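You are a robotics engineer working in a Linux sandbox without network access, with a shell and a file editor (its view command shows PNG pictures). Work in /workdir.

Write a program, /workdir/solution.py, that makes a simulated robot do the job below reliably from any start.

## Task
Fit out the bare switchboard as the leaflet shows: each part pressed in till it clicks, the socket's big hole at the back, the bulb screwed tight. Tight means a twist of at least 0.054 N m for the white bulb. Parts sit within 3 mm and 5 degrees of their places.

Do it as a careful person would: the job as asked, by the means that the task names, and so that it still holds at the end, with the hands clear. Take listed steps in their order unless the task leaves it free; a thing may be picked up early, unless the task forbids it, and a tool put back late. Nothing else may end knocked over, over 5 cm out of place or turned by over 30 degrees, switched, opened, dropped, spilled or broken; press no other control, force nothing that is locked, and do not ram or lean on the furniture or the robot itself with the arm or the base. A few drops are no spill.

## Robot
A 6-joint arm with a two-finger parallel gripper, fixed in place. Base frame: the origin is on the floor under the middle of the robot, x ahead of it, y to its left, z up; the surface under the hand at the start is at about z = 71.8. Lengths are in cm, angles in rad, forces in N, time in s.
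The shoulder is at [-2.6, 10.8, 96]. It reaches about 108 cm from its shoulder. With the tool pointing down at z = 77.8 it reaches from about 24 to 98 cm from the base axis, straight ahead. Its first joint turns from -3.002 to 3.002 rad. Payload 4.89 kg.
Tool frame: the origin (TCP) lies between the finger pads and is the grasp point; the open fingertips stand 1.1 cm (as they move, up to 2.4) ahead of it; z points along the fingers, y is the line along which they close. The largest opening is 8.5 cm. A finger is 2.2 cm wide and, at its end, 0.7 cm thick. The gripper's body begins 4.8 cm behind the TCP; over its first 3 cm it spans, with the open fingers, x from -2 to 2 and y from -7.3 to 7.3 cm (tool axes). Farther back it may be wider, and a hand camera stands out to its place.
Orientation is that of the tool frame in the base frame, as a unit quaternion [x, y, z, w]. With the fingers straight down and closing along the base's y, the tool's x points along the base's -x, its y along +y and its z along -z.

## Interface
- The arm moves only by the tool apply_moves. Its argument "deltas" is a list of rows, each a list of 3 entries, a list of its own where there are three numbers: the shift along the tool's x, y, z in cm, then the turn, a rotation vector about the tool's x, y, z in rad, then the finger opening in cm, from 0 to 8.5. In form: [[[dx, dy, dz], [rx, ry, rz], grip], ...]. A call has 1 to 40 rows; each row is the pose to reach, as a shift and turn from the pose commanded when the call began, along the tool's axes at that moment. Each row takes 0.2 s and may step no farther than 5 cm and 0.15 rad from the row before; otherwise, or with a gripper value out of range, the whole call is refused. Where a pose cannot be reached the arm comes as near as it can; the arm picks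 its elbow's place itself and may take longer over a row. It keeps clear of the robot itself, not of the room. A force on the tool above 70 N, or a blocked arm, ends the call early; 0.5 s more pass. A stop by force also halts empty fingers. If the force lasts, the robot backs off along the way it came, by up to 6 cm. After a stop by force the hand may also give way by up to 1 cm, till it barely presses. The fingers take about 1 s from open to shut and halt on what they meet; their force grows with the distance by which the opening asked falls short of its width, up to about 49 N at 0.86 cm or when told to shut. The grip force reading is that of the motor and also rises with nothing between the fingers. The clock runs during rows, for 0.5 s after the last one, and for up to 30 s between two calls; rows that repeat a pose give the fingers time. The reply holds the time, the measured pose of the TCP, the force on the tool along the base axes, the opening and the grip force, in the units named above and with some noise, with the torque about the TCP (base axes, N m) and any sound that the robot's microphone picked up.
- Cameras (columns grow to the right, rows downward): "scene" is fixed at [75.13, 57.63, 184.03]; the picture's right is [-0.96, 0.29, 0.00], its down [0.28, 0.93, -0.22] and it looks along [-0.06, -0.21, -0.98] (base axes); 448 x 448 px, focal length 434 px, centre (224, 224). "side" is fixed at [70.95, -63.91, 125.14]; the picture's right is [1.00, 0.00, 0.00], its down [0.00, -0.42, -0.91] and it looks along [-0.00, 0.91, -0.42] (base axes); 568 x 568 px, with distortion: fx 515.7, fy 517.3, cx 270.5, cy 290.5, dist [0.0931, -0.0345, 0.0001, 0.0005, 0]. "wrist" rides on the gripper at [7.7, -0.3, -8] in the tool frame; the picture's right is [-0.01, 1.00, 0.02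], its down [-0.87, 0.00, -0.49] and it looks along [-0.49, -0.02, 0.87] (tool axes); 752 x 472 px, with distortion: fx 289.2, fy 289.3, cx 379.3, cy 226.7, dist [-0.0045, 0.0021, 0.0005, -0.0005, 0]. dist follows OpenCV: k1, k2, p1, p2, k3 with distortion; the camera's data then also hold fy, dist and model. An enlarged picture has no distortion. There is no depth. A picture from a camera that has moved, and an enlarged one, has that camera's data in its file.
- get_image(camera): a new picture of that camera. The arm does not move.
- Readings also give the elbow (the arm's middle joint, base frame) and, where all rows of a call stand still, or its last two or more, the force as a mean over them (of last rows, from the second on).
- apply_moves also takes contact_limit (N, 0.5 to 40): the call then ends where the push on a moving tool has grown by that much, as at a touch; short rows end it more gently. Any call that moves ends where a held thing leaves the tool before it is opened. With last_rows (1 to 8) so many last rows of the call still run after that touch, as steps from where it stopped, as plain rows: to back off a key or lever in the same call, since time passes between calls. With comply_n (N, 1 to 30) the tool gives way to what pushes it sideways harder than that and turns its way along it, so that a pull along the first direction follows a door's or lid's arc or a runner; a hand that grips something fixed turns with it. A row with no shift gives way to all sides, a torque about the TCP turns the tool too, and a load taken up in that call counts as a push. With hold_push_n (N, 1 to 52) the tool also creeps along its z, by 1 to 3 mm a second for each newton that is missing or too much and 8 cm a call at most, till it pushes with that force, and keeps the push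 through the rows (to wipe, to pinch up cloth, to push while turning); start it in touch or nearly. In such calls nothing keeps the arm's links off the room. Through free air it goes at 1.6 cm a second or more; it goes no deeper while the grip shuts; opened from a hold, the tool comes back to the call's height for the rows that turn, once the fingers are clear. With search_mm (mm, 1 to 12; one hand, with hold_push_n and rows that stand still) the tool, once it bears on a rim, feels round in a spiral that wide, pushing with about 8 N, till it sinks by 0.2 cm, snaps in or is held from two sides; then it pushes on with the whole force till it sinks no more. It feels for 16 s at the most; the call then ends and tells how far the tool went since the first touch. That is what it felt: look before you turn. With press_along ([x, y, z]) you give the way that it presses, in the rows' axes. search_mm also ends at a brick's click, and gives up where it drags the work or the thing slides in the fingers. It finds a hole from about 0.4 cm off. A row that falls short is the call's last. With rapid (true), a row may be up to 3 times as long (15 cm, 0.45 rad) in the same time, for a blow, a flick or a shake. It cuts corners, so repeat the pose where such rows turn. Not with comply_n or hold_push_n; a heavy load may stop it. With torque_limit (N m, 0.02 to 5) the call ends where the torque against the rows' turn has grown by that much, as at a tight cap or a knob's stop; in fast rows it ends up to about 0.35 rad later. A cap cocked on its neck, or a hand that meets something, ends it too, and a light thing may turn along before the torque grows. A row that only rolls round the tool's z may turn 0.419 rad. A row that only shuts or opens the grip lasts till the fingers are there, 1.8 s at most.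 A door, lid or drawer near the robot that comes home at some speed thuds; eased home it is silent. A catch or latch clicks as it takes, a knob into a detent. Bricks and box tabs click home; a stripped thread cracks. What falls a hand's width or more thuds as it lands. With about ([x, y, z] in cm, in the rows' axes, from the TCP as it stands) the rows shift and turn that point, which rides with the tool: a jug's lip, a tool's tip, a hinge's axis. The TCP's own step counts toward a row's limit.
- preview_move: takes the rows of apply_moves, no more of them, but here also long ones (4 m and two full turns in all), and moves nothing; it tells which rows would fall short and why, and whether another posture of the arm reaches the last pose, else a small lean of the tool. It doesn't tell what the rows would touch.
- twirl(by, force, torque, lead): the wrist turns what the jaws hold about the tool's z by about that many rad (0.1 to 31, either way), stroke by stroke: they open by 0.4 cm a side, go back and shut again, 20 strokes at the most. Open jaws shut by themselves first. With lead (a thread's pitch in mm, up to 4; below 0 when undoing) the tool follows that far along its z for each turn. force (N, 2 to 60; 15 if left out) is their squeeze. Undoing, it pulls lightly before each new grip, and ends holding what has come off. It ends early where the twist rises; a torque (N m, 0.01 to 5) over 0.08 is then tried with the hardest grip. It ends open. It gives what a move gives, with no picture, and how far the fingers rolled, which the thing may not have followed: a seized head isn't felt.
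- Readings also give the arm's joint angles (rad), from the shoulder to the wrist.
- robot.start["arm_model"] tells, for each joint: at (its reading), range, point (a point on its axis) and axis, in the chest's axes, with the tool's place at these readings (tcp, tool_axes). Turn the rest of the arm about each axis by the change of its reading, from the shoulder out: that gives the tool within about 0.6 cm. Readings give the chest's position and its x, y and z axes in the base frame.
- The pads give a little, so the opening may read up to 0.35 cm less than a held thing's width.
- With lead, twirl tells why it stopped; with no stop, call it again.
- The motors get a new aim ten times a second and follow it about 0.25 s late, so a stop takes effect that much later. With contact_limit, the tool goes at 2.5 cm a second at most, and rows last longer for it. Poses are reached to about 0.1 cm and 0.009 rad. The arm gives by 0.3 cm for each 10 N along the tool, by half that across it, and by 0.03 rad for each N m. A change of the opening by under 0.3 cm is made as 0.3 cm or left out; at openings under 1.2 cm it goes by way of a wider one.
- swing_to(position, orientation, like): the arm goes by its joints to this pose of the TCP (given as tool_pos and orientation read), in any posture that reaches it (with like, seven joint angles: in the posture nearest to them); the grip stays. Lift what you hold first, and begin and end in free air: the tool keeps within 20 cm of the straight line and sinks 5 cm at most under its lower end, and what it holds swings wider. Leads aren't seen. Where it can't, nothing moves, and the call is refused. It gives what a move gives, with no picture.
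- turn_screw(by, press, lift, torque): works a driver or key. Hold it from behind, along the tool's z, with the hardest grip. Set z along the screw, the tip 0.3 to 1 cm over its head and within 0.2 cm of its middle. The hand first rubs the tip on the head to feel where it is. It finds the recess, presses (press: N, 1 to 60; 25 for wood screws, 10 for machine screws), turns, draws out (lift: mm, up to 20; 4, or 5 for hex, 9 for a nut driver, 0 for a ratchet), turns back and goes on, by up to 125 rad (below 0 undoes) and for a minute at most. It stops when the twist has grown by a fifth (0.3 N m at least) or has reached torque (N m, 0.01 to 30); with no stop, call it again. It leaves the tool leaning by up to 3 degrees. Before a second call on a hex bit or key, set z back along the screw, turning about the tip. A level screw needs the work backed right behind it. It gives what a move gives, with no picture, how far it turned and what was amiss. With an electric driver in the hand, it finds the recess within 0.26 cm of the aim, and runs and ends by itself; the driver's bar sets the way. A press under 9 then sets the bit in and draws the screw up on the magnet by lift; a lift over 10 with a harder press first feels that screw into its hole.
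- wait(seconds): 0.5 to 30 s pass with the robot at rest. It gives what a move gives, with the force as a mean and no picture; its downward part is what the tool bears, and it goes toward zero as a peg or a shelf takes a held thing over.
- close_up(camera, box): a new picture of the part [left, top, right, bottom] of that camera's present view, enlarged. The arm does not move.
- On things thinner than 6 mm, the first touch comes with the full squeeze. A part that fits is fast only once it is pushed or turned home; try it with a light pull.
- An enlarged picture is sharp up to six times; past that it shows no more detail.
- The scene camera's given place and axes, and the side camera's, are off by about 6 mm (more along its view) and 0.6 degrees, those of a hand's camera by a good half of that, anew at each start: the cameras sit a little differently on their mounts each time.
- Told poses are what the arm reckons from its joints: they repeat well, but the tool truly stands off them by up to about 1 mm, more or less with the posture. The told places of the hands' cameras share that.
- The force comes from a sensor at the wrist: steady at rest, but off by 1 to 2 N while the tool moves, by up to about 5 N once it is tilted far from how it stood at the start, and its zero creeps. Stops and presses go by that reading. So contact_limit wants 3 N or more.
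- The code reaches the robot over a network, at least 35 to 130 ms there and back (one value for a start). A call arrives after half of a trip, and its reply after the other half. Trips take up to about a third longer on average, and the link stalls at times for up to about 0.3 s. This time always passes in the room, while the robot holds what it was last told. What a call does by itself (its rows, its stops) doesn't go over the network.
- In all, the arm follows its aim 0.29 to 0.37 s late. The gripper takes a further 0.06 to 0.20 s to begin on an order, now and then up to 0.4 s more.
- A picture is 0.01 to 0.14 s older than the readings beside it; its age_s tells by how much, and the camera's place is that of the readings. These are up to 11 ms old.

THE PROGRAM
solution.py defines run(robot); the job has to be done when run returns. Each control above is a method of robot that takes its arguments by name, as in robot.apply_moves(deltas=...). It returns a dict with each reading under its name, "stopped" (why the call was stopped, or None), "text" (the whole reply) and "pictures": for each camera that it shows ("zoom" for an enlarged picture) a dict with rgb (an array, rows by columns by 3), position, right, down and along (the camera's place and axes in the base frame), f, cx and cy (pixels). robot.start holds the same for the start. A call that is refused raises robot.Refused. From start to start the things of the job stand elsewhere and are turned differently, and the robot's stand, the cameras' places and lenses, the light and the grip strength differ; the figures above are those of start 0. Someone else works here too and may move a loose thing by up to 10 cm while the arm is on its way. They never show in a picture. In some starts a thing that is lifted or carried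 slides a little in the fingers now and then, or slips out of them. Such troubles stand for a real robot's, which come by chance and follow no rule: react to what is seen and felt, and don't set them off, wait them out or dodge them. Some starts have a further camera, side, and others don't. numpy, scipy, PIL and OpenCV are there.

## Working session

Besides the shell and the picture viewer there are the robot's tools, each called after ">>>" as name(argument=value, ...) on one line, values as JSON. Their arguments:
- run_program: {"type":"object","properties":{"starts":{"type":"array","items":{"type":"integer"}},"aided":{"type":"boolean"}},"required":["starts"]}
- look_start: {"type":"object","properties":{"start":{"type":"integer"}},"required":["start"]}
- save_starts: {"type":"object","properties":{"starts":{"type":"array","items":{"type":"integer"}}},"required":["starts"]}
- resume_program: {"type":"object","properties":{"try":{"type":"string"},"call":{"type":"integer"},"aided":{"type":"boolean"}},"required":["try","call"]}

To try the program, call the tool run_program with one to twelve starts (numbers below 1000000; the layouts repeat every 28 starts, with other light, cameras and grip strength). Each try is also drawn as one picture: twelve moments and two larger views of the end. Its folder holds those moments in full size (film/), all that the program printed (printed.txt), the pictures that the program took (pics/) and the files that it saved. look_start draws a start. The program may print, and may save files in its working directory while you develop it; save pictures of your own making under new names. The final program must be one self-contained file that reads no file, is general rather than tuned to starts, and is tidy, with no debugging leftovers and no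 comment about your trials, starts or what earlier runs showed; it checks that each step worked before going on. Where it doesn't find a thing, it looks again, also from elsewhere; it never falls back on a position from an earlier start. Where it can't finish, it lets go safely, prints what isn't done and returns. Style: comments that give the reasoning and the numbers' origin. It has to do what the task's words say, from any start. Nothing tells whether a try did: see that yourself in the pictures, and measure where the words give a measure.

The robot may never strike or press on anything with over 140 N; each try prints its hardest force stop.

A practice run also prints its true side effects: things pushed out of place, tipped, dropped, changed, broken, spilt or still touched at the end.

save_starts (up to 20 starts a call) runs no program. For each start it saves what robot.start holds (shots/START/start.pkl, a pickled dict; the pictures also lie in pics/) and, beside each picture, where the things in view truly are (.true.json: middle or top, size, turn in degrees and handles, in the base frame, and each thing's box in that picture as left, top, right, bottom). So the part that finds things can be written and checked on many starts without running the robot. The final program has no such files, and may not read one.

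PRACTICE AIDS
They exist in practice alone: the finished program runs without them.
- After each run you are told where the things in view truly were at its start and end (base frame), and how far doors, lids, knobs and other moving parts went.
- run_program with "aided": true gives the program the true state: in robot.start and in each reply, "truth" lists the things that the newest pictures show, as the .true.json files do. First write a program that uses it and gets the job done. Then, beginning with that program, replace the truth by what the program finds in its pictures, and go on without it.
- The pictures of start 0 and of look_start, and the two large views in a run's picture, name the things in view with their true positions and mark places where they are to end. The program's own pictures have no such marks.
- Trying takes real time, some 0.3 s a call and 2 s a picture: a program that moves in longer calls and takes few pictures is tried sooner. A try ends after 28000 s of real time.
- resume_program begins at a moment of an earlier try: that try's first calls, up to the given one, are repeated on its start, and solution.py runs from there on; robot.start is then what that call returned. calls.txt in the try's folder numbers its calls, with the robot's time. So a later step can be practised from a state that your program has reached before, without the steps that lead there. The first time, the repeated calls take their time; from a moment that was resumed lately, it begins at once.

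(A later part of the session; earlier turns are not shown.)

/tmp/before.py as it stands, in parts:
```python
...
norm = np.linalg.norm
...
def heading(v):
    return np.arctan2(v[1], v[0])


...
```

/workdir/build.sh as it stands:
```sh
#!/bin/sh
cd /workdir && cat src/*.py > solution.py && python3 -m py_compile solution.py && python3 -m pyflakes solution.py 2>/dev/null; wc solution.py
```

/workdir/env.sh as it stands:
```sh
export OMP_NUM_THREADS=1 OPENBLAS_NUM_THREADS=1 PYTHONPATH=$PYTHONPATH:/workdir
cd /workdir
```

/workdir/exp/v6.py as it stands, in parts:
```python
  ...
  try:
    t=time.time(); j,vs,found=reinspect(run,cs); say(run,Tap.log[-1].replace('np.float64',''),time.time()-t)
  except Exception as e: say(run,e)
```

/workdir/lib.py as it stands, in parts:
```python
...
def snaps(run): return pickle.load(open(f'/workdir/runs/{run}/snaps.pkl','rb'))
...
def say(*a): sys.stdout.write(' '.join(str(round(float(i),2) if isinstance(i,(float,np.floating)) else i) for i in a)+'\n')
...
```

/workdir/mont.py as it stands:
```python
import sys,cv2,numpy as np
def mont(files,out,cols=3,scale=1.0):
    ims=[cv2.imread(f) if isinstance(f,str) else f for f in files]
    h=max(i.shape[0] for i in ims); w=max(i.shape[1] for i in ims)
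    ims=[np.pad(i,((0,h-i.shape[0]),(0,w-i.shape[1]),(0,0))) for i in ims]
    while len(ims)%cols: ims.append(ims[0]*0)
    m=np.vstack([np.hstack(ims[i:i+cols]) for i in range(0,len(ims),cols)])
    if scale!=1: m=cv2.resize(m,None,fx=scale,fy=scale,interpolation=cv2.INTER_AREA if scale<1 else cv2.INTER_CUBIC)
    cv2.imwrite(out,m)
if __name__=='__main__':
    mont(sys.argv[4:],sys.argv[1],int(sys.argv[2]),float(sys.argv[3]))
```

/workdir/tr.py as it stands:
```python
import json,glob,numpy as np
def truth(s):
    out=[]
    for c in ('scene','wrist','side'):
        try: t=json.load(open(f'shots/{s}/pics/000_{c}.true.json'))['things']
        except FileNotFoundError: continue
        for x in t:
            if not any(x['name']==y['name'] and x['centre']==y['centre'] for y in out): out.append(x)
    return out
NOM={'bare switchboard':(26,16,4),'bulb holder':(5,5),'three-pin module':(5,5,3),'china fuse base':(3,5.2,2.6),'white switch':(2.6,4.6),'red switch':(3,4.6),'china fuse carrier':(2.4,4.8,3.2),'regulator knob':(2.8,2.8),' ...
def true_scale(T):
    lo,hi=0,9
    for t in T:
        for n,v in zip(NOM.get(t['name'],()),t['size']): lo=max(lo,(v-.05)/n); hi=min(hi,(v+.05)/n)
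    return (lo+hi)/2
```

>>> resume_program(try="028_start241", call=537)

```text
start 241: the program ran to its end; ended at 1040 s after 70 calls; force stops 1, the hardest at 70 N; side effects: none; picture: runs/029_start241/film.png
truly, at the start (base frame, cm): bare switchboard middle [79.7, 25.9, 73.8], turned -44.0 degrees; bulb holder middle [42.1, 57.3, 74.6], turned -108.0 degrees; three-pin module middle [46.9, 64.7, 73.9], turned 0.0 degrees; china fuse base middle [58.1, 47.6, 73.9], turned 53.0 degrees; pilot lamp middle [50.6, 39.6, 73.6], turned -102.0 degrees; white switch middle [36.2, 54.7, 73.8], turned -91.0 degrees; white switch middle [53.4, 39.9, 74.0], turned -173.0 degrees; fan regulator middle [50.1, 53.8, 74.2], turned -73.0 degrees; red switch middle [59.7, 39.1, 74.0], turned 127.0 degrees; china fuse carrier middle [61.5, 52.4, 74.2], turned 131.0 degrees; regulator knob middle [44.8, 49.2, 73.6], turned -8.0 degrees; blue adaptor middle [56.7, 58.1, 74.3], turned -49.0 degrees; white bulb middle [80.0, 51.5, 73.7], turned 149.0 degrees
truly, at the end (base frame, cm): bare switchboard middle [79.7, 26.0, 73.8], turned -45.0 degrees; bulb holder middle [76.3, 33.8, 76.3], turned -138.0 degrees; three-pin module middle [87.5, 22.7, 75.7], turned -44.0 degrees; china fuse base middle [80.6, 29.6, 75.6], turned 135.0 degrees; pilot lamp middle [83.6, 26.6, 75.7], turned -123.0 degrees; white switch middle [73.7, 26.7, 75.7], turned -44.0 degrees; white switch middle [70.5, 29.9, 75.7], turned -45.0 degrees; fan regulator middle [78.1, 22.4, 75.9], turned -134.0 degrees; red switch middle [82.7, 17.8, 75.7], turned 135.0 degrees; china fuse carrier middle [80.6, 29.6, 77.3], turned 136.0 degrees; regulator knob middle [78.1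, 22.4, 77.5], turned -52.0 degrees; blue adaptor middle [87.6, 22.8, 77.5], turned -45.0 degrees; white bulb middle [76.3, 33.8, 80.1], turned -162.0 degrees; fittings board middle [54.1, 51.0, 72.7], turned -49.0 degrees
truly, parts that move: black gas knob turns from 0 (shut) to 160 (open) degrees: 0 at the start, 0 to 0 on the way, 0 at the end; minus key slides from 0 (shut) to 2 (open) mm: -0 at the start, -0 to -0 on the way, -0 at the end
Trying again: the hand met something over the bulb.
Giving up: dev stop.
Each part has clicked in, and the bulb is tight.
```

```bash
cd /workdir && . ./env.sh && ./build.sh; sed 's/  */ /g; s/np.float64//g' runs/029_start241/log.txt | cut -c1-160; grep -n "board" runs/028_start301/log.txt | head -8; python3 - <<'E'
from lib import *
S=snaps('028_start301'); last=None
for c in sorted(S):
    b=S[c]['board']
    if b is not None and (last is None or norm((b-last)[:3,3])>.5): say(c,S[c]['reply'].get('time'),b[:3,3],np.degrees(heading(b[:,0])),S[c]['slid']); last=b
say(b[:3,3],np.degrees(heading(b[:,0])))
E
```

```text
  2328  15486 125167 solution.py
1 == bulb 851.8 0.97
5 seen [('bulb', 0.85, 78)] 1
5 plan True 4.65 [107.54 30. ] 4.13 4.88
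7 last look 0.97 [ 0.03 -0.04 0. ]
9 !! Trying again: the hand met something over the bulb.
13 board 0.84 [-0.02 0. 0.02]
17 seen [('bulb', 0.9, 79)] 0
17 plan False 7.09 [39.2 16.08] 2.02 3.22
19 last look 0.95 [ 0. -0.03 -0. ]
22 grip 2.02 2.01 19.6 [-3.65 0.73 1.01]
23 weight -0.76
25 held 0.21 0.88 [-0.11 0. -0.09] [-0. -0. 0.]
28 held 0.81 0.81 [-0.01 0.01 -0.01] [-0. 0. 0.1]
30 set down [ 0.07 -0. -0.05] 76.08 16.2
38 seen [('bulb', 0.86, 75)] 0
38 plan True 2.29 [135.29 60. ] 4.13 5.33
40 last look 0.95 [0.02 0.04 0. ]
43 grip 4.13 4.11 17.8 [-0.21 0.03 0.36]
44 weight -0.97
46 held 0.91 0.91 [-0.01 0.02 -0.01] [0. 0. 0.]
48 held 0.93 0.93 [ 0. 0. -0.] [0. 0. 0.]
49 board 0.82 [-0. -0.07 0. ]
52 touch 0.5 [ 0.03 -0.02] 59.96
58 board 0.84 [0.07 0.08 0.05]
58 last look 0.97 [-0.03 0.08 0.1 ]
60 twirl None 10.0 [ 0.02 -0.07 0.05]
61 twirl the twist at the wrist rose to the torque asked for 1.05 [-0.01 -0.03 0.07]
62 twirl the twist at the wrist rose to the torque asked for 0.02 [-0.03 -0.05 0.12]
68 board 0.8 [ 0.02 -0.02 0.01]
68 seated 0.89 [-0.01 0. -0.02] [0. 0. 0.]
68 !! Giving up: dev stop.
70 !! Each part has clicked in, and the bulb is tight.
70 end 15.79
2:6 board 0.97 [89.12 35.07 78.57] 1.0
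5:26 board 0.99 [85.37 31.53 76.06] 1.06
14:58     board 0.98 [ 0.01 -0.01 -0.  ]
16:66     board 0.98 [ 0.02  0.06 -0.01]
24:81     board 0.98 [ 0.01  0.01 -0.  ]
31:97     board 0.86 [ 0.01 -0.01  0.  ]
41:113     board 0.99 [0.02 0.02 0.01]
47:129     board 0.71 [-0.02  0.    0.  ]
3 5.3 [90.22 35.67 82.91] -53.89 [0. 0. 0.]
7 14.7 [90.25 35.54 76.05] -53.94 [0. 0. 0.]
16 36.3 [89.85 35.44 75.75] -53.74 [0. 0. 0.]
27 54.6 [85.42 31.54 75.86] -41.85 [0. 0. 0.]
36 76.2 [84.96 31.33 75.61] -41.81 [0. 0. 0.]
63 130.1 [82.63 30.86 75.88] -41.8 [-2.34 -0.45  0.  ]
[82.67 30.91 75.88] -41.84
```

>>> run_program(starts=[336,337,338,339,340,341,342,343,344,345,346,353])

```text
start 336: the program ran to its end; ended at 1055 s after 567 calls; force stops 0; side effects: none; picture: runs/030_start336/film.png
truly, at the start (base frame, cm): bare switchboard middle [69.4, 37.1, 73.7], turned -31.0 degrees; bulb holder middle [43.6, 61.9, 74.5], turned -55.0 degrees; three-pin module middle [47.6, 74.9, 74.0], turned -175.0 degrees; china fuse base middle [45.9, 54.1, 73.8], turned 121.0 degrees; pilot lamp middle [40.6, 51.1, 73.6], turned -44.0 degrees; white switch middle [31.2, 59.2, 73.2], turned 36.0 degrees; white switch middle [46.4, 47.6, 74.0], turned 136.0 degrees; fan regulator middle [39.2, 68.3, 74.2], turned -55.0 degrees; red switch middle [53.1, 50.0, 74.0], turned 32.0 degrees; china fuse carrier middle [53.2, 60.4, 74.1], turned 123.0 degrees; regulator knob middle [36.4, 60.8, 73.5], turned 100.0 degrees; blue adaptor middle [49.1, 66.6, 74.3], turned -55.0 degrees; white bulb middle [62.4, 59.3, 73.6], turned 160.0 degrees
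truly, at the end (base frame, cm): bare switchboard middle [69.3, 36.8, 73.7], turned -33.0 degrees; bulb holder middle [64.4, 43.7, 76.2], turned -89.0 degrees; three-pin module middle [77.7, 35.2, 75.7], turned -33.0 degrees; china fuse base middle [69.5, 40.5, 75.5], turned 147.0 degrees; pilot lamp middle [73.1, 38.1, 75.6], turned -123.0 degrees; white switch middle [63.2, 36.2, 75.6], turned -33.0 degrees; white switch middle [59.5, 38.6, 75.6], turned 147.0 degrees; fan regulator middle [68.5, 32.9, 75.8], turned -123.0 degrees; red switch middle [74.0, 29.3, 75.6], turned 147.0 degrees; china fuse carrier middle [69.5, 40.5, 77.3], turned 148.0 degrees; regulator knob middle [68.5, 32.9, 77.4], turned 80.0 degrees; blue adaptor middle [77.8, 35.3, 77.5], turned -33.0 degrees; white bulb middle [64.4, 43.7, 80.0], turned -87.0 degrees; fittings board middle [45.7, 59.8, 72.7], turned -55.0 degrees
truly, parts that move: matchbox tray slides from 0 (shut) to 34 (open) mm: 0 at the start, 0 to 0 on the way, 0 at the end
Trying again: the bulb holder has slipped out of the fingers.
Looking for the bulb holder.
Trying again: the regulator has slipped out of the fingers.
Looking for the regulator.
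Trying again: the adaptor is no longer where it was.
Looking for the adaptor.
Each part has clicked in, and the bulb is tight.

start 337: the program ran to its end; ended at 903 s after 528 calls; force stops 0; side effects: none; picture: runs/030_start337/film.png
truly, at the start (base frame, cm): bare switchboard middle [69.8, 36.1, 73.6], turned -53.0 degrees; bulb holder middle [41.8, 70.2, 74.5], turned -103.0 degrees; three-pin module middle [48.0, 76.3, 73.9], turned -86.0 degrees; china fuse base middle [61.9, 59.5, 73.8], turned 83.0 degrees; pilot lamp middle [49.0, 56.7, 73.5], turned 74.0 degrees; white switch middle [38.9, 76.1, 73.1], turned -33.0 degrees; white switch middle [57.2, 51.9, 73.9], turned -38.0 degrees; fan regulator middle [48.3, 64.3, 74.1], turned -178.0 degrees; red switch middle [54.7, 62.8, 73.9], turned -153.0 degrees; china fuse carrier middle [60.0, 68.3, 74.0], turned 143.0 degrees; regulator knob middle [39.1, 57.6, 72.6], turned 136.0 degrees; blue adaptor middle [53.9, 73.0, 74.2], turned -37.0 degrees; white bulb middle [65.8, 64.0, 76.0], turned -40.0 degrees; fittings board middle [52.9, 65.2, 72.6], turned -37.0 degrees
truly, at the end (base frame, cm): bare switchboard middle [69.7, 36.0, 73.6], turned -53.0 degrees; bulb holder middle [67.5, 44.6, 76.2], turned -112.0 degrees; three-pin module middle [77.2, 31.4, 75.7], turned -53.0 degrees; china fuse base middle [71.2, 39.6, 75.5], turned -53.0 degrees; pilot lamp middle [73.9, 36.0, 75.6], turned -48.0 degrees; white switch middle [63.6, 37.8, 75.6], turned -53.0 degrees; white switch middle [60.9, 41.5, 75.6], turned -53.0 degrees; fan regulator middle [67.5, 32.6, 75.9], turned -144.0 degrees; red switch middle [71.5, 27.2, 75.6], turned 126.0 degrees; china fuse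 carrier middle [71.2, 39.6, 77.3], turned 126.0 degrees; regulator knob middle [67.5, 32.6, 77.5], turned 85.0 degrees; blue adaptor middle [77.4, 31.5, 77.5], turned -54.0 degrees; white bulb middle [67.5, 44.6, 80.2], turned 158.0 degrees
truly, parts that move: matchbox tray slides from 0 (shut) to 35 (open) mm: 0 at the start, 0 to 0 on the way, 0 at the end
Each part has clicked in, and the bulb is tight.

start 338: the program ran to its end; ended at 974 s after 552 calls; force stops 0; side effects: none; picture: runs/030_start338/film.png
truly, at the start (base frame, cm): bare switchboard middle [67.6, 43.3, 74.7], turned -38.0 degrees; bulb holder middle [37.9, 65.3, 75.5], turned 163.0 degrees; three-pin module middle [38.0, 81.1, 75.0], turned 76.0 degrees; china fuse base middle [41.1, 56.7, 74.8], turned -100.0 degrees; pilot lamp middle [37.5, 48.9, 73.8], turned 106.0 degrees; white switch middle [29.3, 68.1, 75.0], turned -14.0 degrees; white switch middle [44.5, 46.7, 75.0], turned 120.0 degrees; fan regulator middle [34.4, 71.0, 75.2], turned -61.0 degrees; red switch middle [49.2, 51.8, 75.0], turned -179.0 degrees; china fuse carrier middle [54.0, 67.7, 74.3], turned 49.0 degrees; regulator knob middle [34.1, 59.7, 74.5], turned -131.0 degrees; blue adaptor middle [43.3, 71.3, 75.3], turned -44.0 degrees; white bulb middle [53.8, 61.2, 77.0], turned 66.0 degrees; switchboard leaflet middle [97.1, 20.4, 86.0], turned -39.0 degrees
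truly, at the end (base frame, cm): bare switchboard middle [67.6, 43.3, 74.7], turned -39.0 degrees; bulb holder middle [63.3, 50.7, 77.2], turned 141.0 degrees; three-pin module middle [75.8, 40.8, 76.7], turned -39.0 degrees; china fuse base middle [68.1, 46.9, 76.5], turned -39.0 degrees; pilot lamp middle [71.5, 44.2, 76.7], turned -149.0 degrees; white switch middle [57.9, 46.2, 76.7], turned -39.0 degrees; white switch middle [61.4, 43.4, 76.7], turned 141.0 degrees; fan regulator middle [66.4, 39.4, 76.9], turned -128.0 degrees; red switch middle [71.5, 35.3, 76.7], turned 141.0 degrees; china fuse carrier middle [68.1, 46.9, 78.3], turned 141.0 degrees; regulator knob middle [66.4, 39.4, 78.5], turned -140.0 degrees; blue adaptor middle [75.9, 40.9, 78.5], turned -39.0 degrees; white bulb middle [63.3, 50.7, 81.1], turned -24.0 degrees; fittings board middle [41.4, 63.8, 73.7], turned -44.0 degrees
truly, parts that move: matchbox tray slides from 0 (shut) to 34 (open) mm: 0 at the start, 0 to 0 on the way, 0 at the end; minus key slides from 0 (shut) to 2 (open) mm: -0 at the start, -0 to -0 on the way, -0 at the end
Trying again: stopped on the way: stopped in row 6: the held thing left the tool; the commanded pose is now the measured one.
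Looking for the adaptor.
Each part has clicked in, and the bulb is tight.

start 339: the program ran to its end; ended at 891 s after 542 calls; force stops 0; side effects: none; picture: runs/030_start339/film.png
truly, at the start (base frame, cm): bare switchboard middle [82.4, 34.2, 74.2], turned -67.0 degrees; bulb holder middle [55.1, 75.0, 75.0], turned -121.0 degrees; three-pin module middle [56.0, 58.3, 74.5], turned 50.0 degrees; china fuse base middle [59.8, 35.2, 73.5], turned -130.0 degrees; pilot lamp middle [67.0, 68.0, 73.2], turned 30.0 degrees; white switch middle [42.4, 62.4, 74.4], turned -176.0 degrees; white switch middle [56.3, 42.7, 74.4], turned 36.0 degrees; fan regulator middle [47.8, 67.5, 74.7], turned -134.0 degrees; red switch middle [59.7, 51.0, 74.4], turned -88.0 degrees; china fuse carrier middle [64.8, 58.3, 74.6], turned 128.0 degrees; regulator knob middle [52.8, 62.8, 73.9], turned 149.0 degrees; blue adaptor middle [73.6, 56.0, 74.0], turned -48.0 degrees; white bulb middle [69.3, 52.4, 76.6], turned -61.0 degrees
truly, at the end (base frame, cm): bare switchboard middle [82.4, 34.2, 74.2], turned -67.0 degrees; bulb holder middle [82.3, 43.3, 76.8], turned -145.0 degrees; three-pin module middle [88.7, 27.7, 76.3], turned -67.0 degrees; china fuse base middle [84.8, 37.4, 76.1], turned -67.0 degrees; pilot lamp middle [86.5, 33.1, 76.2], turned 123.0 degrees; white switch middle [76.8, 37.5, 76.2], turned 113.0 degrees; white switch middle [74.9, 41.8, 76.2], turned 112.0 degrees; fan regulator middle [79.3, 31.3, 76.4], turned 112.0 degrees; red switch middle [82.0, 24.9, 76.2], turned -67.0 degrees; china fuse carrier middle [84.8, 37.4, 78.0], turned 112.0 degrees; regulator knob middle [79.3, 31.3, 78.1], turned 123.0 degrees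; blue adaptor middle [88.9, 27.8, 78.2], turned -67.0 degrees; white bulb middle [82.2, 43.3, 80.9], turned 158.0 degrees
truly, parts that move: power key slides from 0 (shut) to 2 (open) mm: -0 at the start, -0 to -0 on the way, -0 at the end; matchbox tray slides from 0 (shut) to 36 (open) mm: 0 at the start, 0 to 0 on the way, 0 at the end; minus key slides from 0 (shut) to 2 (open) mm: -0 at the start, -0 to -0 on the way, -0 at the end; plus key slides from 0 (shut) to 2 (open) mm: -0 at the start, -0 to -0 on the way, -0 at the end
Each part has clicked in, and the bulb is tight.

start 340: the program ran to its end; ended at 905 s after 529 calls; force stops 0; side effects: none; picture: runs/030_start340/film.png
truly, at the start (base frame, cm): bare switchboard middle [79.2, 37.3, 74.5], turned -62.0 degrees; bulb holder middle [41.9, 58.0, 75.3], turned 62.0 degrees; three-pin module middle [49.4, 71.9, 74.1], turned -38.0 degrees; china fuse base middle [55.5, 41.9, 74.6], turned -167.0 degrees; pilot lamp middle [58.9, 62.1, 73.9], turned 20.0 degrees; white switch middle [34.9, 54.4, 74.8], turned -15.0 degrees; white switch middle [52.5, 49.0, 74.8], turned -142.0 degrees; fan regulator middle [49.4, 55.9, 75.0], turned -83.0 degrees; red switch middle [60.3, 44.6, 74.8], turned 66.0 degrees; china fuse carrier middle [45.5, 40.4, 73.8], turned -115.0 degrees; regulator knob middle [41.6, 68.2, 73.5], turned 141.0 degrees; blue adaptor middle [53.2, 61.0, 75.1], turned -40.0 degrees; white bulb middle [64.2, 51.5, 76.8], turned 126.0 degrees
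truly, at the end (base frame, cm): bare switchboard middle [79.3, 37.0, 74.5], turned -62.0 degrees; bulb holder middle [78.3, 45.6, 77.0], turned -1.0 degrees; three-pin module middle [85.9, 31.5, 76.5], turned -62.0 degrees; china fuse base middle [81.2, 40.2, 76.3], turned 118.0 degrees; pilot lamp middle [83.3, 36.4, 76.5], turned -120.0 degrees; white switch middle [73.7, 39.5, 76.5], turned -62.0 degrees; white switch middle [71.6, 43.5, 76.5], turned -62.0 degrees; fan regulator middle [76.7, 34.0, 76.7], turned -152.0 degrees; red switch middle [79.8, 28.2, 76.5], turned -62.0 degrees; china fuse carrier middle [81.2, 40.2, 78.1], turned 118.0 degrees; regulator knob middle [76.7, 34.0, 78.3], turned 169.0 degrees; blue adaptor middle [86.0, 31.6, 78.3], turned -62.0 degrees; white bulb middle [78.4, 45.6, 80.9], turned -140.0 degrees; fittings board middle [51.7, 53.5, 73.5], turned -40.0 degrees
truly, parts that move: power key slides from 0 (shut) to 2 (open) mm: -0 at the start, -0 to -0 on the way, -0 at the end; matchbox tray slides from 0 (shut) to 34 (open) mm: 0 at the start, 0 to 0 on the way, 0 at the end; minus key slides from 0 (shut) to 2 (open) mm: -0 at the start, -0 to -0 on the way, -0 at the end; plus key slides from 0 (shut) to 2 (open) mm: -0 at the start, -0 to -0 on the way, -0 at the end
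Each part has clicked in, and the bulb is tight.

start 341: the program ran to its end; ended at 817 s after 474 calls; force stops 0; side effects: none; picture: runs/030_start341/film.png
truly, at the start (base frame, cm): bare switchboard middle [74.7, 42.6, 74.3], turned -47.0 degrees; bulb holder middle [35.3, 53.8, 75.2], turned 41.0 degrees; three-pin module middle [40.2, 76.4, 74.6], turned 170.0 degrees; china fuse base middle [48.4, 55.0, 74.4], turned 114.0 degrees; pilot lamp middle [41.2, 53.0, 74.5], turned 154.0 degrees; white switch middle [34.2, 61.9, 74.5], turned -7.0 degrees; white switch middle [44.6, 49.0, 74.5], turned 106.0 degrees; fan regulator middle [43.1, 60.5, 74.8], turned -135.0 degrees; red switch middle [55.1, 50.2, 74.5], turned 89.0 degrees; china fuse carrier middle [53.4, 62.9, 74.7], turned 142.0 degrees; regulator knob middle [51.5, 43.0, 74.0], turned -121.0 degrees; blue adaptor middle [41.2, 68.2, 74.9], turned -38.0 degrees; white bulb middle [54.9, 71.2, 74.1], turned 176.0 degrees
truly, at the end (base frame, cm): bare switchboard middle [74.7, 42.6, 74.3], turned -47.0 degrees; bulb holder middle [71.2, 51.4, 77.0], turned -9.0 degrees; three-pin module middle [83.3, 38.6, 76.5], turned -46.0 degrees; china fuse base middle [75.8, 46.6, 76.3], turned 133.0 degrees; pilot lamp middle [79.1, 43.1, 76.4], turned 123.0 degrees; white switch middle [68.0, 43.7, 76.4], turned -47.0 degrees; white switch middle [64.5, 47.3, 76.4], turned 133.0 degrees; fan regulator middle [72.7, 38.6, 76.6], turned -137.0 degrees; red switch middle [77.7, 33.3, 76.4], turned -47.0 degrees; china fuse carrier middle [75.8, 46.6, 78.2], turned 133.0 degrees; regulator knob middle [72.7, 38.6, 78.4], turned -148.0 degrees; blue adaptor middle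 [83.4, 38.8, 78.4], turned -47.0 degrees; white bulb middle [71.2, 51.5, 81.3], turned -74.0 degrees; fittings board middle [45.7, 59.8, 73.1], turned -39.0 degrees
truly, parts that move: matchbox tray slides from 0 (shut) to 35 (open) mm: 0 at the start, 0 to 0 on the way, 0 at the end; minus key slides from 0 (shut) to 2 (open) mm: -0 at the start, -0 to -0 on the way, -0 at the end; plus key slides from 0 (shut) to 2 (open) mm: -0 at the start, -0 to -0 on the way, -0 at the end
Each part has clicked in, and the bulb is tight.

start 342: the program ran to its end; ended at 893 s after 525 calls; force stops 0; side effects: none; picture: runs/030_start342/film.png
truly, at the start (base frame, cm): bare switchboard middle [77.5, 44.0, 74.4], turned -45.0 degrees; bulb holder middle [47.0, 58.0, 75.3], turned -146.0 degrees; three-pin module middle [48.9, 80.9, 74.7], turned 36.0 degrees; china fuse base middle [50.8, 67.7, 74.5], turned -134.0 degrees; pilot lamp middle [36.0, 65.6, 74.2], turned -93.0 degrees; white switch middle [35.8, 69.7, 74.7], turned -122.0 degrees; white switch middle [56.1, 50.1, 74.7], turned -122.0 degrees; fan regulator middle [42.9, 75.8, 74.9], turned -29.0 degrees; red switch middle [56.1, 61.8, 74.7], turned 56.0 degrees; china fuse carrier middle [62.0, 72.8, 74.8], turned 40.0 degrees; regulator knob middle [40.8, 63.7, 74.1], turned -113.0 degrees; blue adaptor middle [54.6, 74.6, 75.0], turned -45.0 degrees; white bulb middle [66.4, 62.7, 77.0], turned 12.0 degrees
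truly, at the end (base frame, cm): bare switchboard middle [77.5, 44.0, 74.4], turned -45.0 degrees; bulb holder middle [73.6, 53.2, 77.3], turned -163.0 degrees; three-pin module middle [86.6, 40.1, 76.7], turned -45.0 degrees; china fuse base middle [78.6, 48.1, 76.4], turned -45.0 degrees; pilot lamp middle [82.1, 44.6, 76.6], turned 86.0 degrees; white switch middle [70.5, 45.0, 76.6], turned 134.0 degrees; white switch middle [66.8, 48.7, 76.6], turned -45.0 degrees; fan regulator middle [75.6, 39.8, 76.8], turned 44.0 degrees; red switch middle [80.9, 34.4, 76.6], turned 135.0 degrees; china fuse carrier middle [78.6, 48.1, 78.5], turned -46.0 degrees; regulator knob middle [75.6, 39.8, 78.7], turned 171.0 degrees; blue adaptor middle [86.7, 40.2, 78.8], turned -45.0 degrees; white bulb middle [73.6, 53.2, 81.7], turned 133.0 degrees
truly, parts that move: matchbox tray slides from 0 (shut) to 34 (open) mm: 0 at the start, 0 to 0 on the way, 0 at the end; minus key slides from 0 (shut) to 2 (open) mm: -0 at the start, -0 to -0 on the way, -0 at the end
Each part has clicked in, and the bulb is tight.

start 343: the program ran to its end; ended at 987 s after 609 calls; force stops 1, the hardest at 70 N; side effects: none; picture: runs/030_start343/film.png
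truly, at the start (base frame, cm): bare switchboard middle [83.1, 45.3, 74.5], turned -59.0 degrees; bulb holder middle [51.3, 80.0, 75.4], turned -57.0 degrees; three-pin module middle [46.7, 72.2, 74.8], turned -57.0 degrees; china fuse base middle [60.4, 61.0, 74.6], turned 118.0 degrees; pilot lamp middle [50.1, 62.4, 74.3], turned 129.0 degrees; white switch middle [38.6, 69.3, 74.7], turned 76.0 degrees; white switch middle [55.3, 50.2, 74.7], turned -84.0 degrees; fan regulator middle [53.1, 68.4, 75.0], turned -47.0 degrees; red switch middle [63.8, 56.7, 74.7], turned 106.0 degrees; china fuse carrier middle [62.4, 50.3, 74.5], turned 139.0 degrees; regulator knob middle [68.6, 69.5, 73.8], turned -170.0 degrees; blue adaptor middle [57.8, 73.3, 75.1], turned -46.0 degrees; white bulb middle [69.0, 61.4, 77.0], turned -90.0 degrees
truly, at the end (base frame, cm): bare switchboard middle [83.0, 45.3, 74.5], turned -58.0 degrees; bulb holder middle [81.3, 54.8, 77.3], turned -44.0 degrees; three-pin module middle [90.8, 39.7, 76.7], turned -58.0 degrees; china fuse base middle [85.0, 49.0, 76.5], turned 122.0 degrees; pilot lamp middle [87.5, 44.9, 76.6], turned 111.0 degrees; white switch middle [76.6, 47.7, 76.6], turned 122.0 degrees; white switch middle [73.9, 52.0, 76.6], turned -58.0 degrees; fan regulator middle [80.3, 41.8, 76.9], turned -58.0 degrees; red switch middle [84.2, 35.5, 76.6], turned 122.0 degrees; china fuse carrier middle [85.0, 49.0, 78.5], turned 122.0 degrees; regulator knob middle [80.3, 41.8, 78.7], turned 165.0 degrees; blue adaptor middle [90.9, 39.7, 78.7], turned -58.0 degrees; white bulb middle [81.3, 54.8, 81.6], turned 84.0 degrees
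truly, parts that move: matchbox tray slides from 0 (shut) to 38 (open) mm: 0 at the start, 0 to 0 on the way, 0 at the end
Each part has clicked in, and the bulb is tight.

start 344: the program ran to its end; ended at 969 s after 570 calls; force stops 0; side effects: none; picture: runs/030_start344/film.png
truly, at the start (base frame, cm): bare switchboard middle [75.1, 49.2, 73.4], turned -39.0 degrees; bulb holder middle [36.3, 74.0, 74.2], turned -126.0 degrees; three-pin module middle [40.6, 80.5, 73.7], turned -149.0 degrees; china fuse base middle [47.5, 61.5, 73.5], turned 55.0 degrees; pilot lamp middle [31.1, 65.5, 72.7], turned -162.0 degrees; white switch middle [36.5, 61.8, 73.6], turned 24.0 degrees; white switch middle [48.8, 51.8, 73.6], turned -14.0 degrees; fan regulator middle [40.2, 67.2, 73.8], turned 70.0 degrees; red switch middle [53.3, 58.7, 73.6], turned 121.0 degrees; china fuse carrier middle [50.1, 82.6, 72.6], turned -174.0 degrees; regulator knob middle [44.0, 55.8, 73.1], turned -130.0 degrees; blue adaptor middle [46.9, 74.9, 73.9], turned -52.0 degrees; white bulb middle [56.7, 64.1, 75.6], turned 174.0 degrees
truly, at the end (base frame, cm): bare switchboard middle [75.1, 49.2, 73.4], turned -39.0 degrees; bulb holder middle [70.9, 56.8, 75.9], turned 167.0 degrees; three-pin module middle [83.3, 46.7, 75.4], turned -39.0 degrees; china fuse base middle [75.6, 52.9, 75.2], turned 141.0 degrees; pilot lamp middle [79.0, 50.2, 75.3], turned -56.0 degrees; white switch middle [65.4, 52.2, 75.3], turned -39.0 degrees; white switch middle [68.9, 49.4, 75.3], turned -39.0 degrees; fan regulator middle [73.8, 45.4, 75.5], turned 141.0 degrees; red switch middle [78.9, 41.2, 75.3], turned -39.0 degrees; china fuse carrier middle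 [75.6, 52.9, 77.0], turned -39.0 degrees; regulator knob middle [73.8, 45.4, 77.1], turned -108.0 degrees; blue adaptor middle [83.4, 46.7, 77.2], turned -39.0 degrees; white bulb middle [70.9, 56.8, 79.7], turned 64.0 degrees
truly, parts that move: power key slides from 0 (shut) to 2 (open) mm: -0 at the start, -0 to -0 on the way, -0 at the end; matchbox tray slides from 0 (shut) to 37 (open) mm: 0 at the start, 0 to 0 on the way, 0 at the end; minus key slides from 0 (shut) to 2 (open) mm: -0 at the start, -0 to -0 on the way, -0 at the end
Each part has clicked in, and the bulb is tight.

start 345: the program ran to its end; ended at 794 s after 480 calls; force stops 0; side effects: none; picture: runs/030_start345/film.png
truly, at the start (base frame, cm): bare switchboard middle [70.1, 42.5, 74.0], turned 44.0 degrees; bulb holder middle [45.3, 61.9, 74.9], turned -62.0 degrees; three-pin module middle [45.5, 79.7, 74.3], turned 180.0 degrees; china fuse base middle [49.3, 57.2, 74.1], turned 104.0 degrees; pilot lamp middle [38.7, 56.3, 73.8], turned 2.0 degrees; white switch middle [33.0, 67.7, 74.2], turned 143.0 degrees; white switch middle [48.6, 47.5, 74.2], turned 105.0 degrees; fan regulator middle [39.2, 72.1, 74.5], turned -29.0 degrees; red switch middle [56.0, 53.5, 74.2], turned 121.0 degrees; china fuse carrier middle [56.3, 63.8, 74.4], turned 130.0 degrees; regulator knob middle [34.0, 62.2, 73.7], turned -5.0 degrees; blue adaptor middle [50.9, 70.4, 74.6], turned -50.0 degrees; white bulb middle [61.5, 57.7, 76.5], turned -141.0 degrees
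truly, at the end (base frame, cm): bare switchboard middle [70.1, 42.5, 74.0], turned 44.0 degrees; bulb holder middle [61.0, 38.9, 76.8], turned -66.0 degrees; three-pin module middle [74.1, 51.4, 76.2], turned 44.0 degrees; china fuse base middle [66.1, 43.6, 76.0], turned 44.0 degrees; pilot lamp middle [69.6, 47.0, 76.2], turned 111.0 degrees; white switch middle [69.0, 35.6, 76.2], turned 44.0 degrees; white switch middle [65.3, 32.1, 76.2], turned 44.0 degrees; fan regulator middle [74.2, 40.5, 76.4], turned -46.0 degrees; red switch middle [79.6, 45.7, 76.2], turned 44.0 degrees; china fuse carrier middle [66.1, 43.6, 78.0], turned 44.0 degrees; regulator knob middle [74.2, 40.5, 78.2], turned -36.0 degrees; blue adaptor middle [74.0, 51.5, 78.2], turned 43.0 degrees; white bulb middle [61.0, 38.9, 81.2], turned -30.0 degrees; fittings board middle [47.9, 62.2, 72.8], turned -50.0 degrees
truly, parts that move: power key slides from 0 (shut) to 2 (open) mm: -0 at the start, -0 to -0 on the way, -0 at the end; plus key slides from 0 (shut) to 2 (open) mm: -0 at the start, -0 to -0 on the way, -0 at the end; matchbox tray slides from 0 (shut) to 33 (open) mm: 0 at the start, 0 to 0 on the way, 0 at the end
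Each part has clicked in, and the bulb is tight.

start 346: the program ran to its end; ended at 992 s after 546 calls; force stops 0; side effects: none; picture: runs/030_start346/film.png
truly, at the start (base frame, cm): bare switchboard middle [82.2, 34.1, 74.3], turned -55.0 degrees; bulb holder middle [48.7, 66.4, 75.2], turned -150.0 degrees; three-pin module middle [38.4, 59.4, 74.4], turned 100.0 degrees; china fuse base middle [55.9, 46.9, 74.4], turned 79.0 degrees; pilot lamp middle [60.3, 40.9, 74.2], turned 106.0 degrees; white switch middle [41.6, 51.4, 74.6], turned -28.0 degrees; white switch middle [57.0, 38.2, 74.6], turned 121.0 degrees; fan regulator middle [52.5, 52.5, 74.8], turned 106.0 degrees; red switch middle [64.5, 42.4, 74.6], turned 40.0 degrees; china fuse carrier middle [50.1, 44.4, 74.3], turned -169.0 degrees; regulator knob middle [46.1, 50.8, 74.1], turned 43.0 degrees; blue adaptor middle [60.7, 63.4, 74.1], turned -135.0 degrees; white bulb middle [65.9, 61.9, 74.2], turned -68.0 degrees
truly, at the end (base frame, cm): bare switchboard middle [82.2, 34.1, 74.3], turned -55.0 degrees; bulb holder middle [80.2, 42.7, 76.9], turned 162.0 degrees; three-pin module middle [89.6, 29.2, 76.4], turned -55.0 degrees; china fuse base middle [83.8, 37.6, 76.2], turned 125.0 degrees; pilot lamp middle [86.3, 33.9, 76.3], turned -68.0 degrees; white switch middle [73.5, 39.9, 76.3], turned -56.0 degrees; white switch middle [76.1, 36.0, 76.3], turned 124.0 degrees; fan regulator middle [79.8, 30.7, 76.6], turned 35.0 degrees; red switch middle [83.7, 25.1, 76.3], turned -55.0 degrees; china fuse carrier middle [83.8, 37.5, 78.1], turned -56.0 degrees; regulator knob middle [79.8, 30.7, 78.2], turned 2.0 degrees; blue adaptor middle [89.7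, 29.2, 78.2], turned -55.0 degrees; white bulb middle [80.2, 42.7, 80.9], turned -145.0 degrees; fittings board middle [53.9, 52.2, 73.2], turned -43.0 degrees
truly, parts that move: brass gas spindle turns from 0 (shut) to 160 (open) degrees: 0 at the start, 0 to 0 on the way, 0 at the end; matchbox tray slides from 0 (shut) to 35 (open) mm: 0 at the start, 0 to 0 on the way, 0 at the end
Each part has clicked in, and the bulb is tight.

start 353: the program ran to its end; ended at 991 s after 555 calls; force stops 0; side effects: none; picture: runs/030_start353/film.png
truly, at the start (base frame, cm): bare switchboard middle [79.7, 25.9, 73.8], turned -44.0 degrees; bulb holder middle [42.1, 57.3, 74.6], turned -108.0 degrees; three-pin module middle [46.9, 64.7, 73.9], turned 0.0 degrees; china fuse base middle [58.1, 47.6, 73.9], turned 53.0 degrees; pilot lamp middle [50.6, 39.6, 73.6], turned -102.0 degrees; white switch middle [36.2, 54.7, 73.8], turned -91.0 degrees; white switch middle [53.4, 39.9, 74.0], turned -173.0 degrees; fan regulator middle [50.1, 53.8, 74.2], turned -73.0 degrees; red switch middle [59.7, 39.1, 74.0], turned 127.0 degrees; china fuse carrier middle [61.5, 52.4, 74.2], turned 131.0 degrees; regulator knob middle [44.8, 49.2, 73.6], turned -8.0 degrees; blue adaptor middle [56.7, 58.1, 74.3], turned -49.0 degrees; white bulb middle [80.0, 51.5, 73.7], turned 149.0 degrees; fittings board middle [54.1, 51.0, 72.7], turned -49.0 degrees; spent match middle [71.2, 60.0, 72.0], turned -12.0 degrees
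truly, at the end (base frame, cm): bare switchboard middle [79.6, 25.9, 73.8], turned -45.0 degrees; bulb holder middle [76.2, 33.7, 76.3], turned -169.0 degrees; three-pin module middle [87.4, 22.6, 75.7], turned -44.0 degrees; china fuse base middle [80.5, 29.5, 75.6], turned 135.0 degrees; pilot lamp middle [83.5, 26.4, 75.7], turned -142.0 degrees; white switch middle [73.5, 26.6, 75.7], turned -45.0 degrees; white switch middle [70.4, 29.7, 75.7], turned -44.0 degrees; fan regulator middle [78.0, 22.3, 75.9], turned -135.0 degrees; red switch middle [82.6, 17.7, 75.7], turned 135.0 degrees; china fuse carrier middle [80.5, 29.5, 77.3], turned 136.0 degrees; regulator knob middle [78.0, 22.3, 77.5], turned -53.0 degrees; blue adaptor middle [87.5, 22.7, 77.5], turned -44.0 degrees; white bulb middle [76.2, 33.7, 80.0], turned 119.0 degrees; fittings board middle [54.1, 51.0, 72.7], turned -49.0 degrees
truly, parts that move: matchbox tray slides from 0 (shut) to 37 (open) mm: 0 at the start, 0 to 0 on the way, 0 at the end; black gas knob turns from 0 (shut) to 160 (open) degrees: 0 at the start, 0 to 0 on the way, 0 at the end
Each part has clicked in, and the bulb is tight.
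```

```bash
cd /workdir && . ./env.sh && cp solution.py sol_030.py && python3 audit.py 030 | cut -c1-200
```

```text
030_start336 snaps 111111111110 F 40 search 000000000010 off [0.03 0.03 0.15] minsc 0.76 twirl ['9.18T', '0.02T'] [] cpu 133.77
030_start337 snaps 111111111110 F 36 search 000001000000 off [0.02 0.02 0.1 ] minsc 0.76 twirl ['7.89T', '0.0T'] [] cpu 86.35
030_start338 snaps 111111111110 F 36 search 000000000000 off [0.01 0.02 0.11] minsc 0.82 twirl ['8.08T', '0.0T'] [] cpu 94.67
030_start339 snaps 111111111110 F 36 search 001000010000 off [0.04 0.03 0.15] minsc 0.81 twirl ['7.96T', '0.02T'] [] cpu 88.68
030_start340 snaps 111111111110 F 32 search 100000000000 off [0.02 0.03 0.12] minsc 0.82 twirl ['10.0?', '0.02T'] [] cpu 82.39
030_start341 snaps 111111111110 F 40 search 001100000000 off [0.03 0.03 0.14] minsc 0.77 twirl ['7.91T', '0.02T'] [] cpu 78.39
030_start342 snaps 111111111110 F 52 search 000000000000 off [0.04 0.05 0.12] minsc 0.64 twirl ['9.23T', '0.02T'] [] cpu 84.44
030_start343 snaps 111111111110 F 36 search 000100000000 off [0.02 0.02 0.19] minsc 0.58 twirl ['9.36T', '0.02T'] [] cpu 100.55
030_start344 snaps 111111111110 F 36 search 000011000010 off [0.05 0.04 0.17] minsc 0.7 twirl ['7.58T', '0.02T'] [] cpu 87.86
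030_start345 snaps 111111111110 F 28 search 001100000000 off [0.04 0.03 0.23] minsc 0.8 twirl ['10.0?', '0.35T', '0.02T'] [] cpu 74.67
030_start346 snaps 111111111110 F 36 search 001000000000 off [0.01 0.03 0.08] minsc 0.74 twirl ['9.16T', '0.0T'] [] cpu 95.5
030_start353 snaps 111111111110 F 32 search 000000000000 off [0.03 0.04 0.06] minsc 0.67 twirl ['10.0?', '1.06T', '0.02T'] [] cpu 107.22
```

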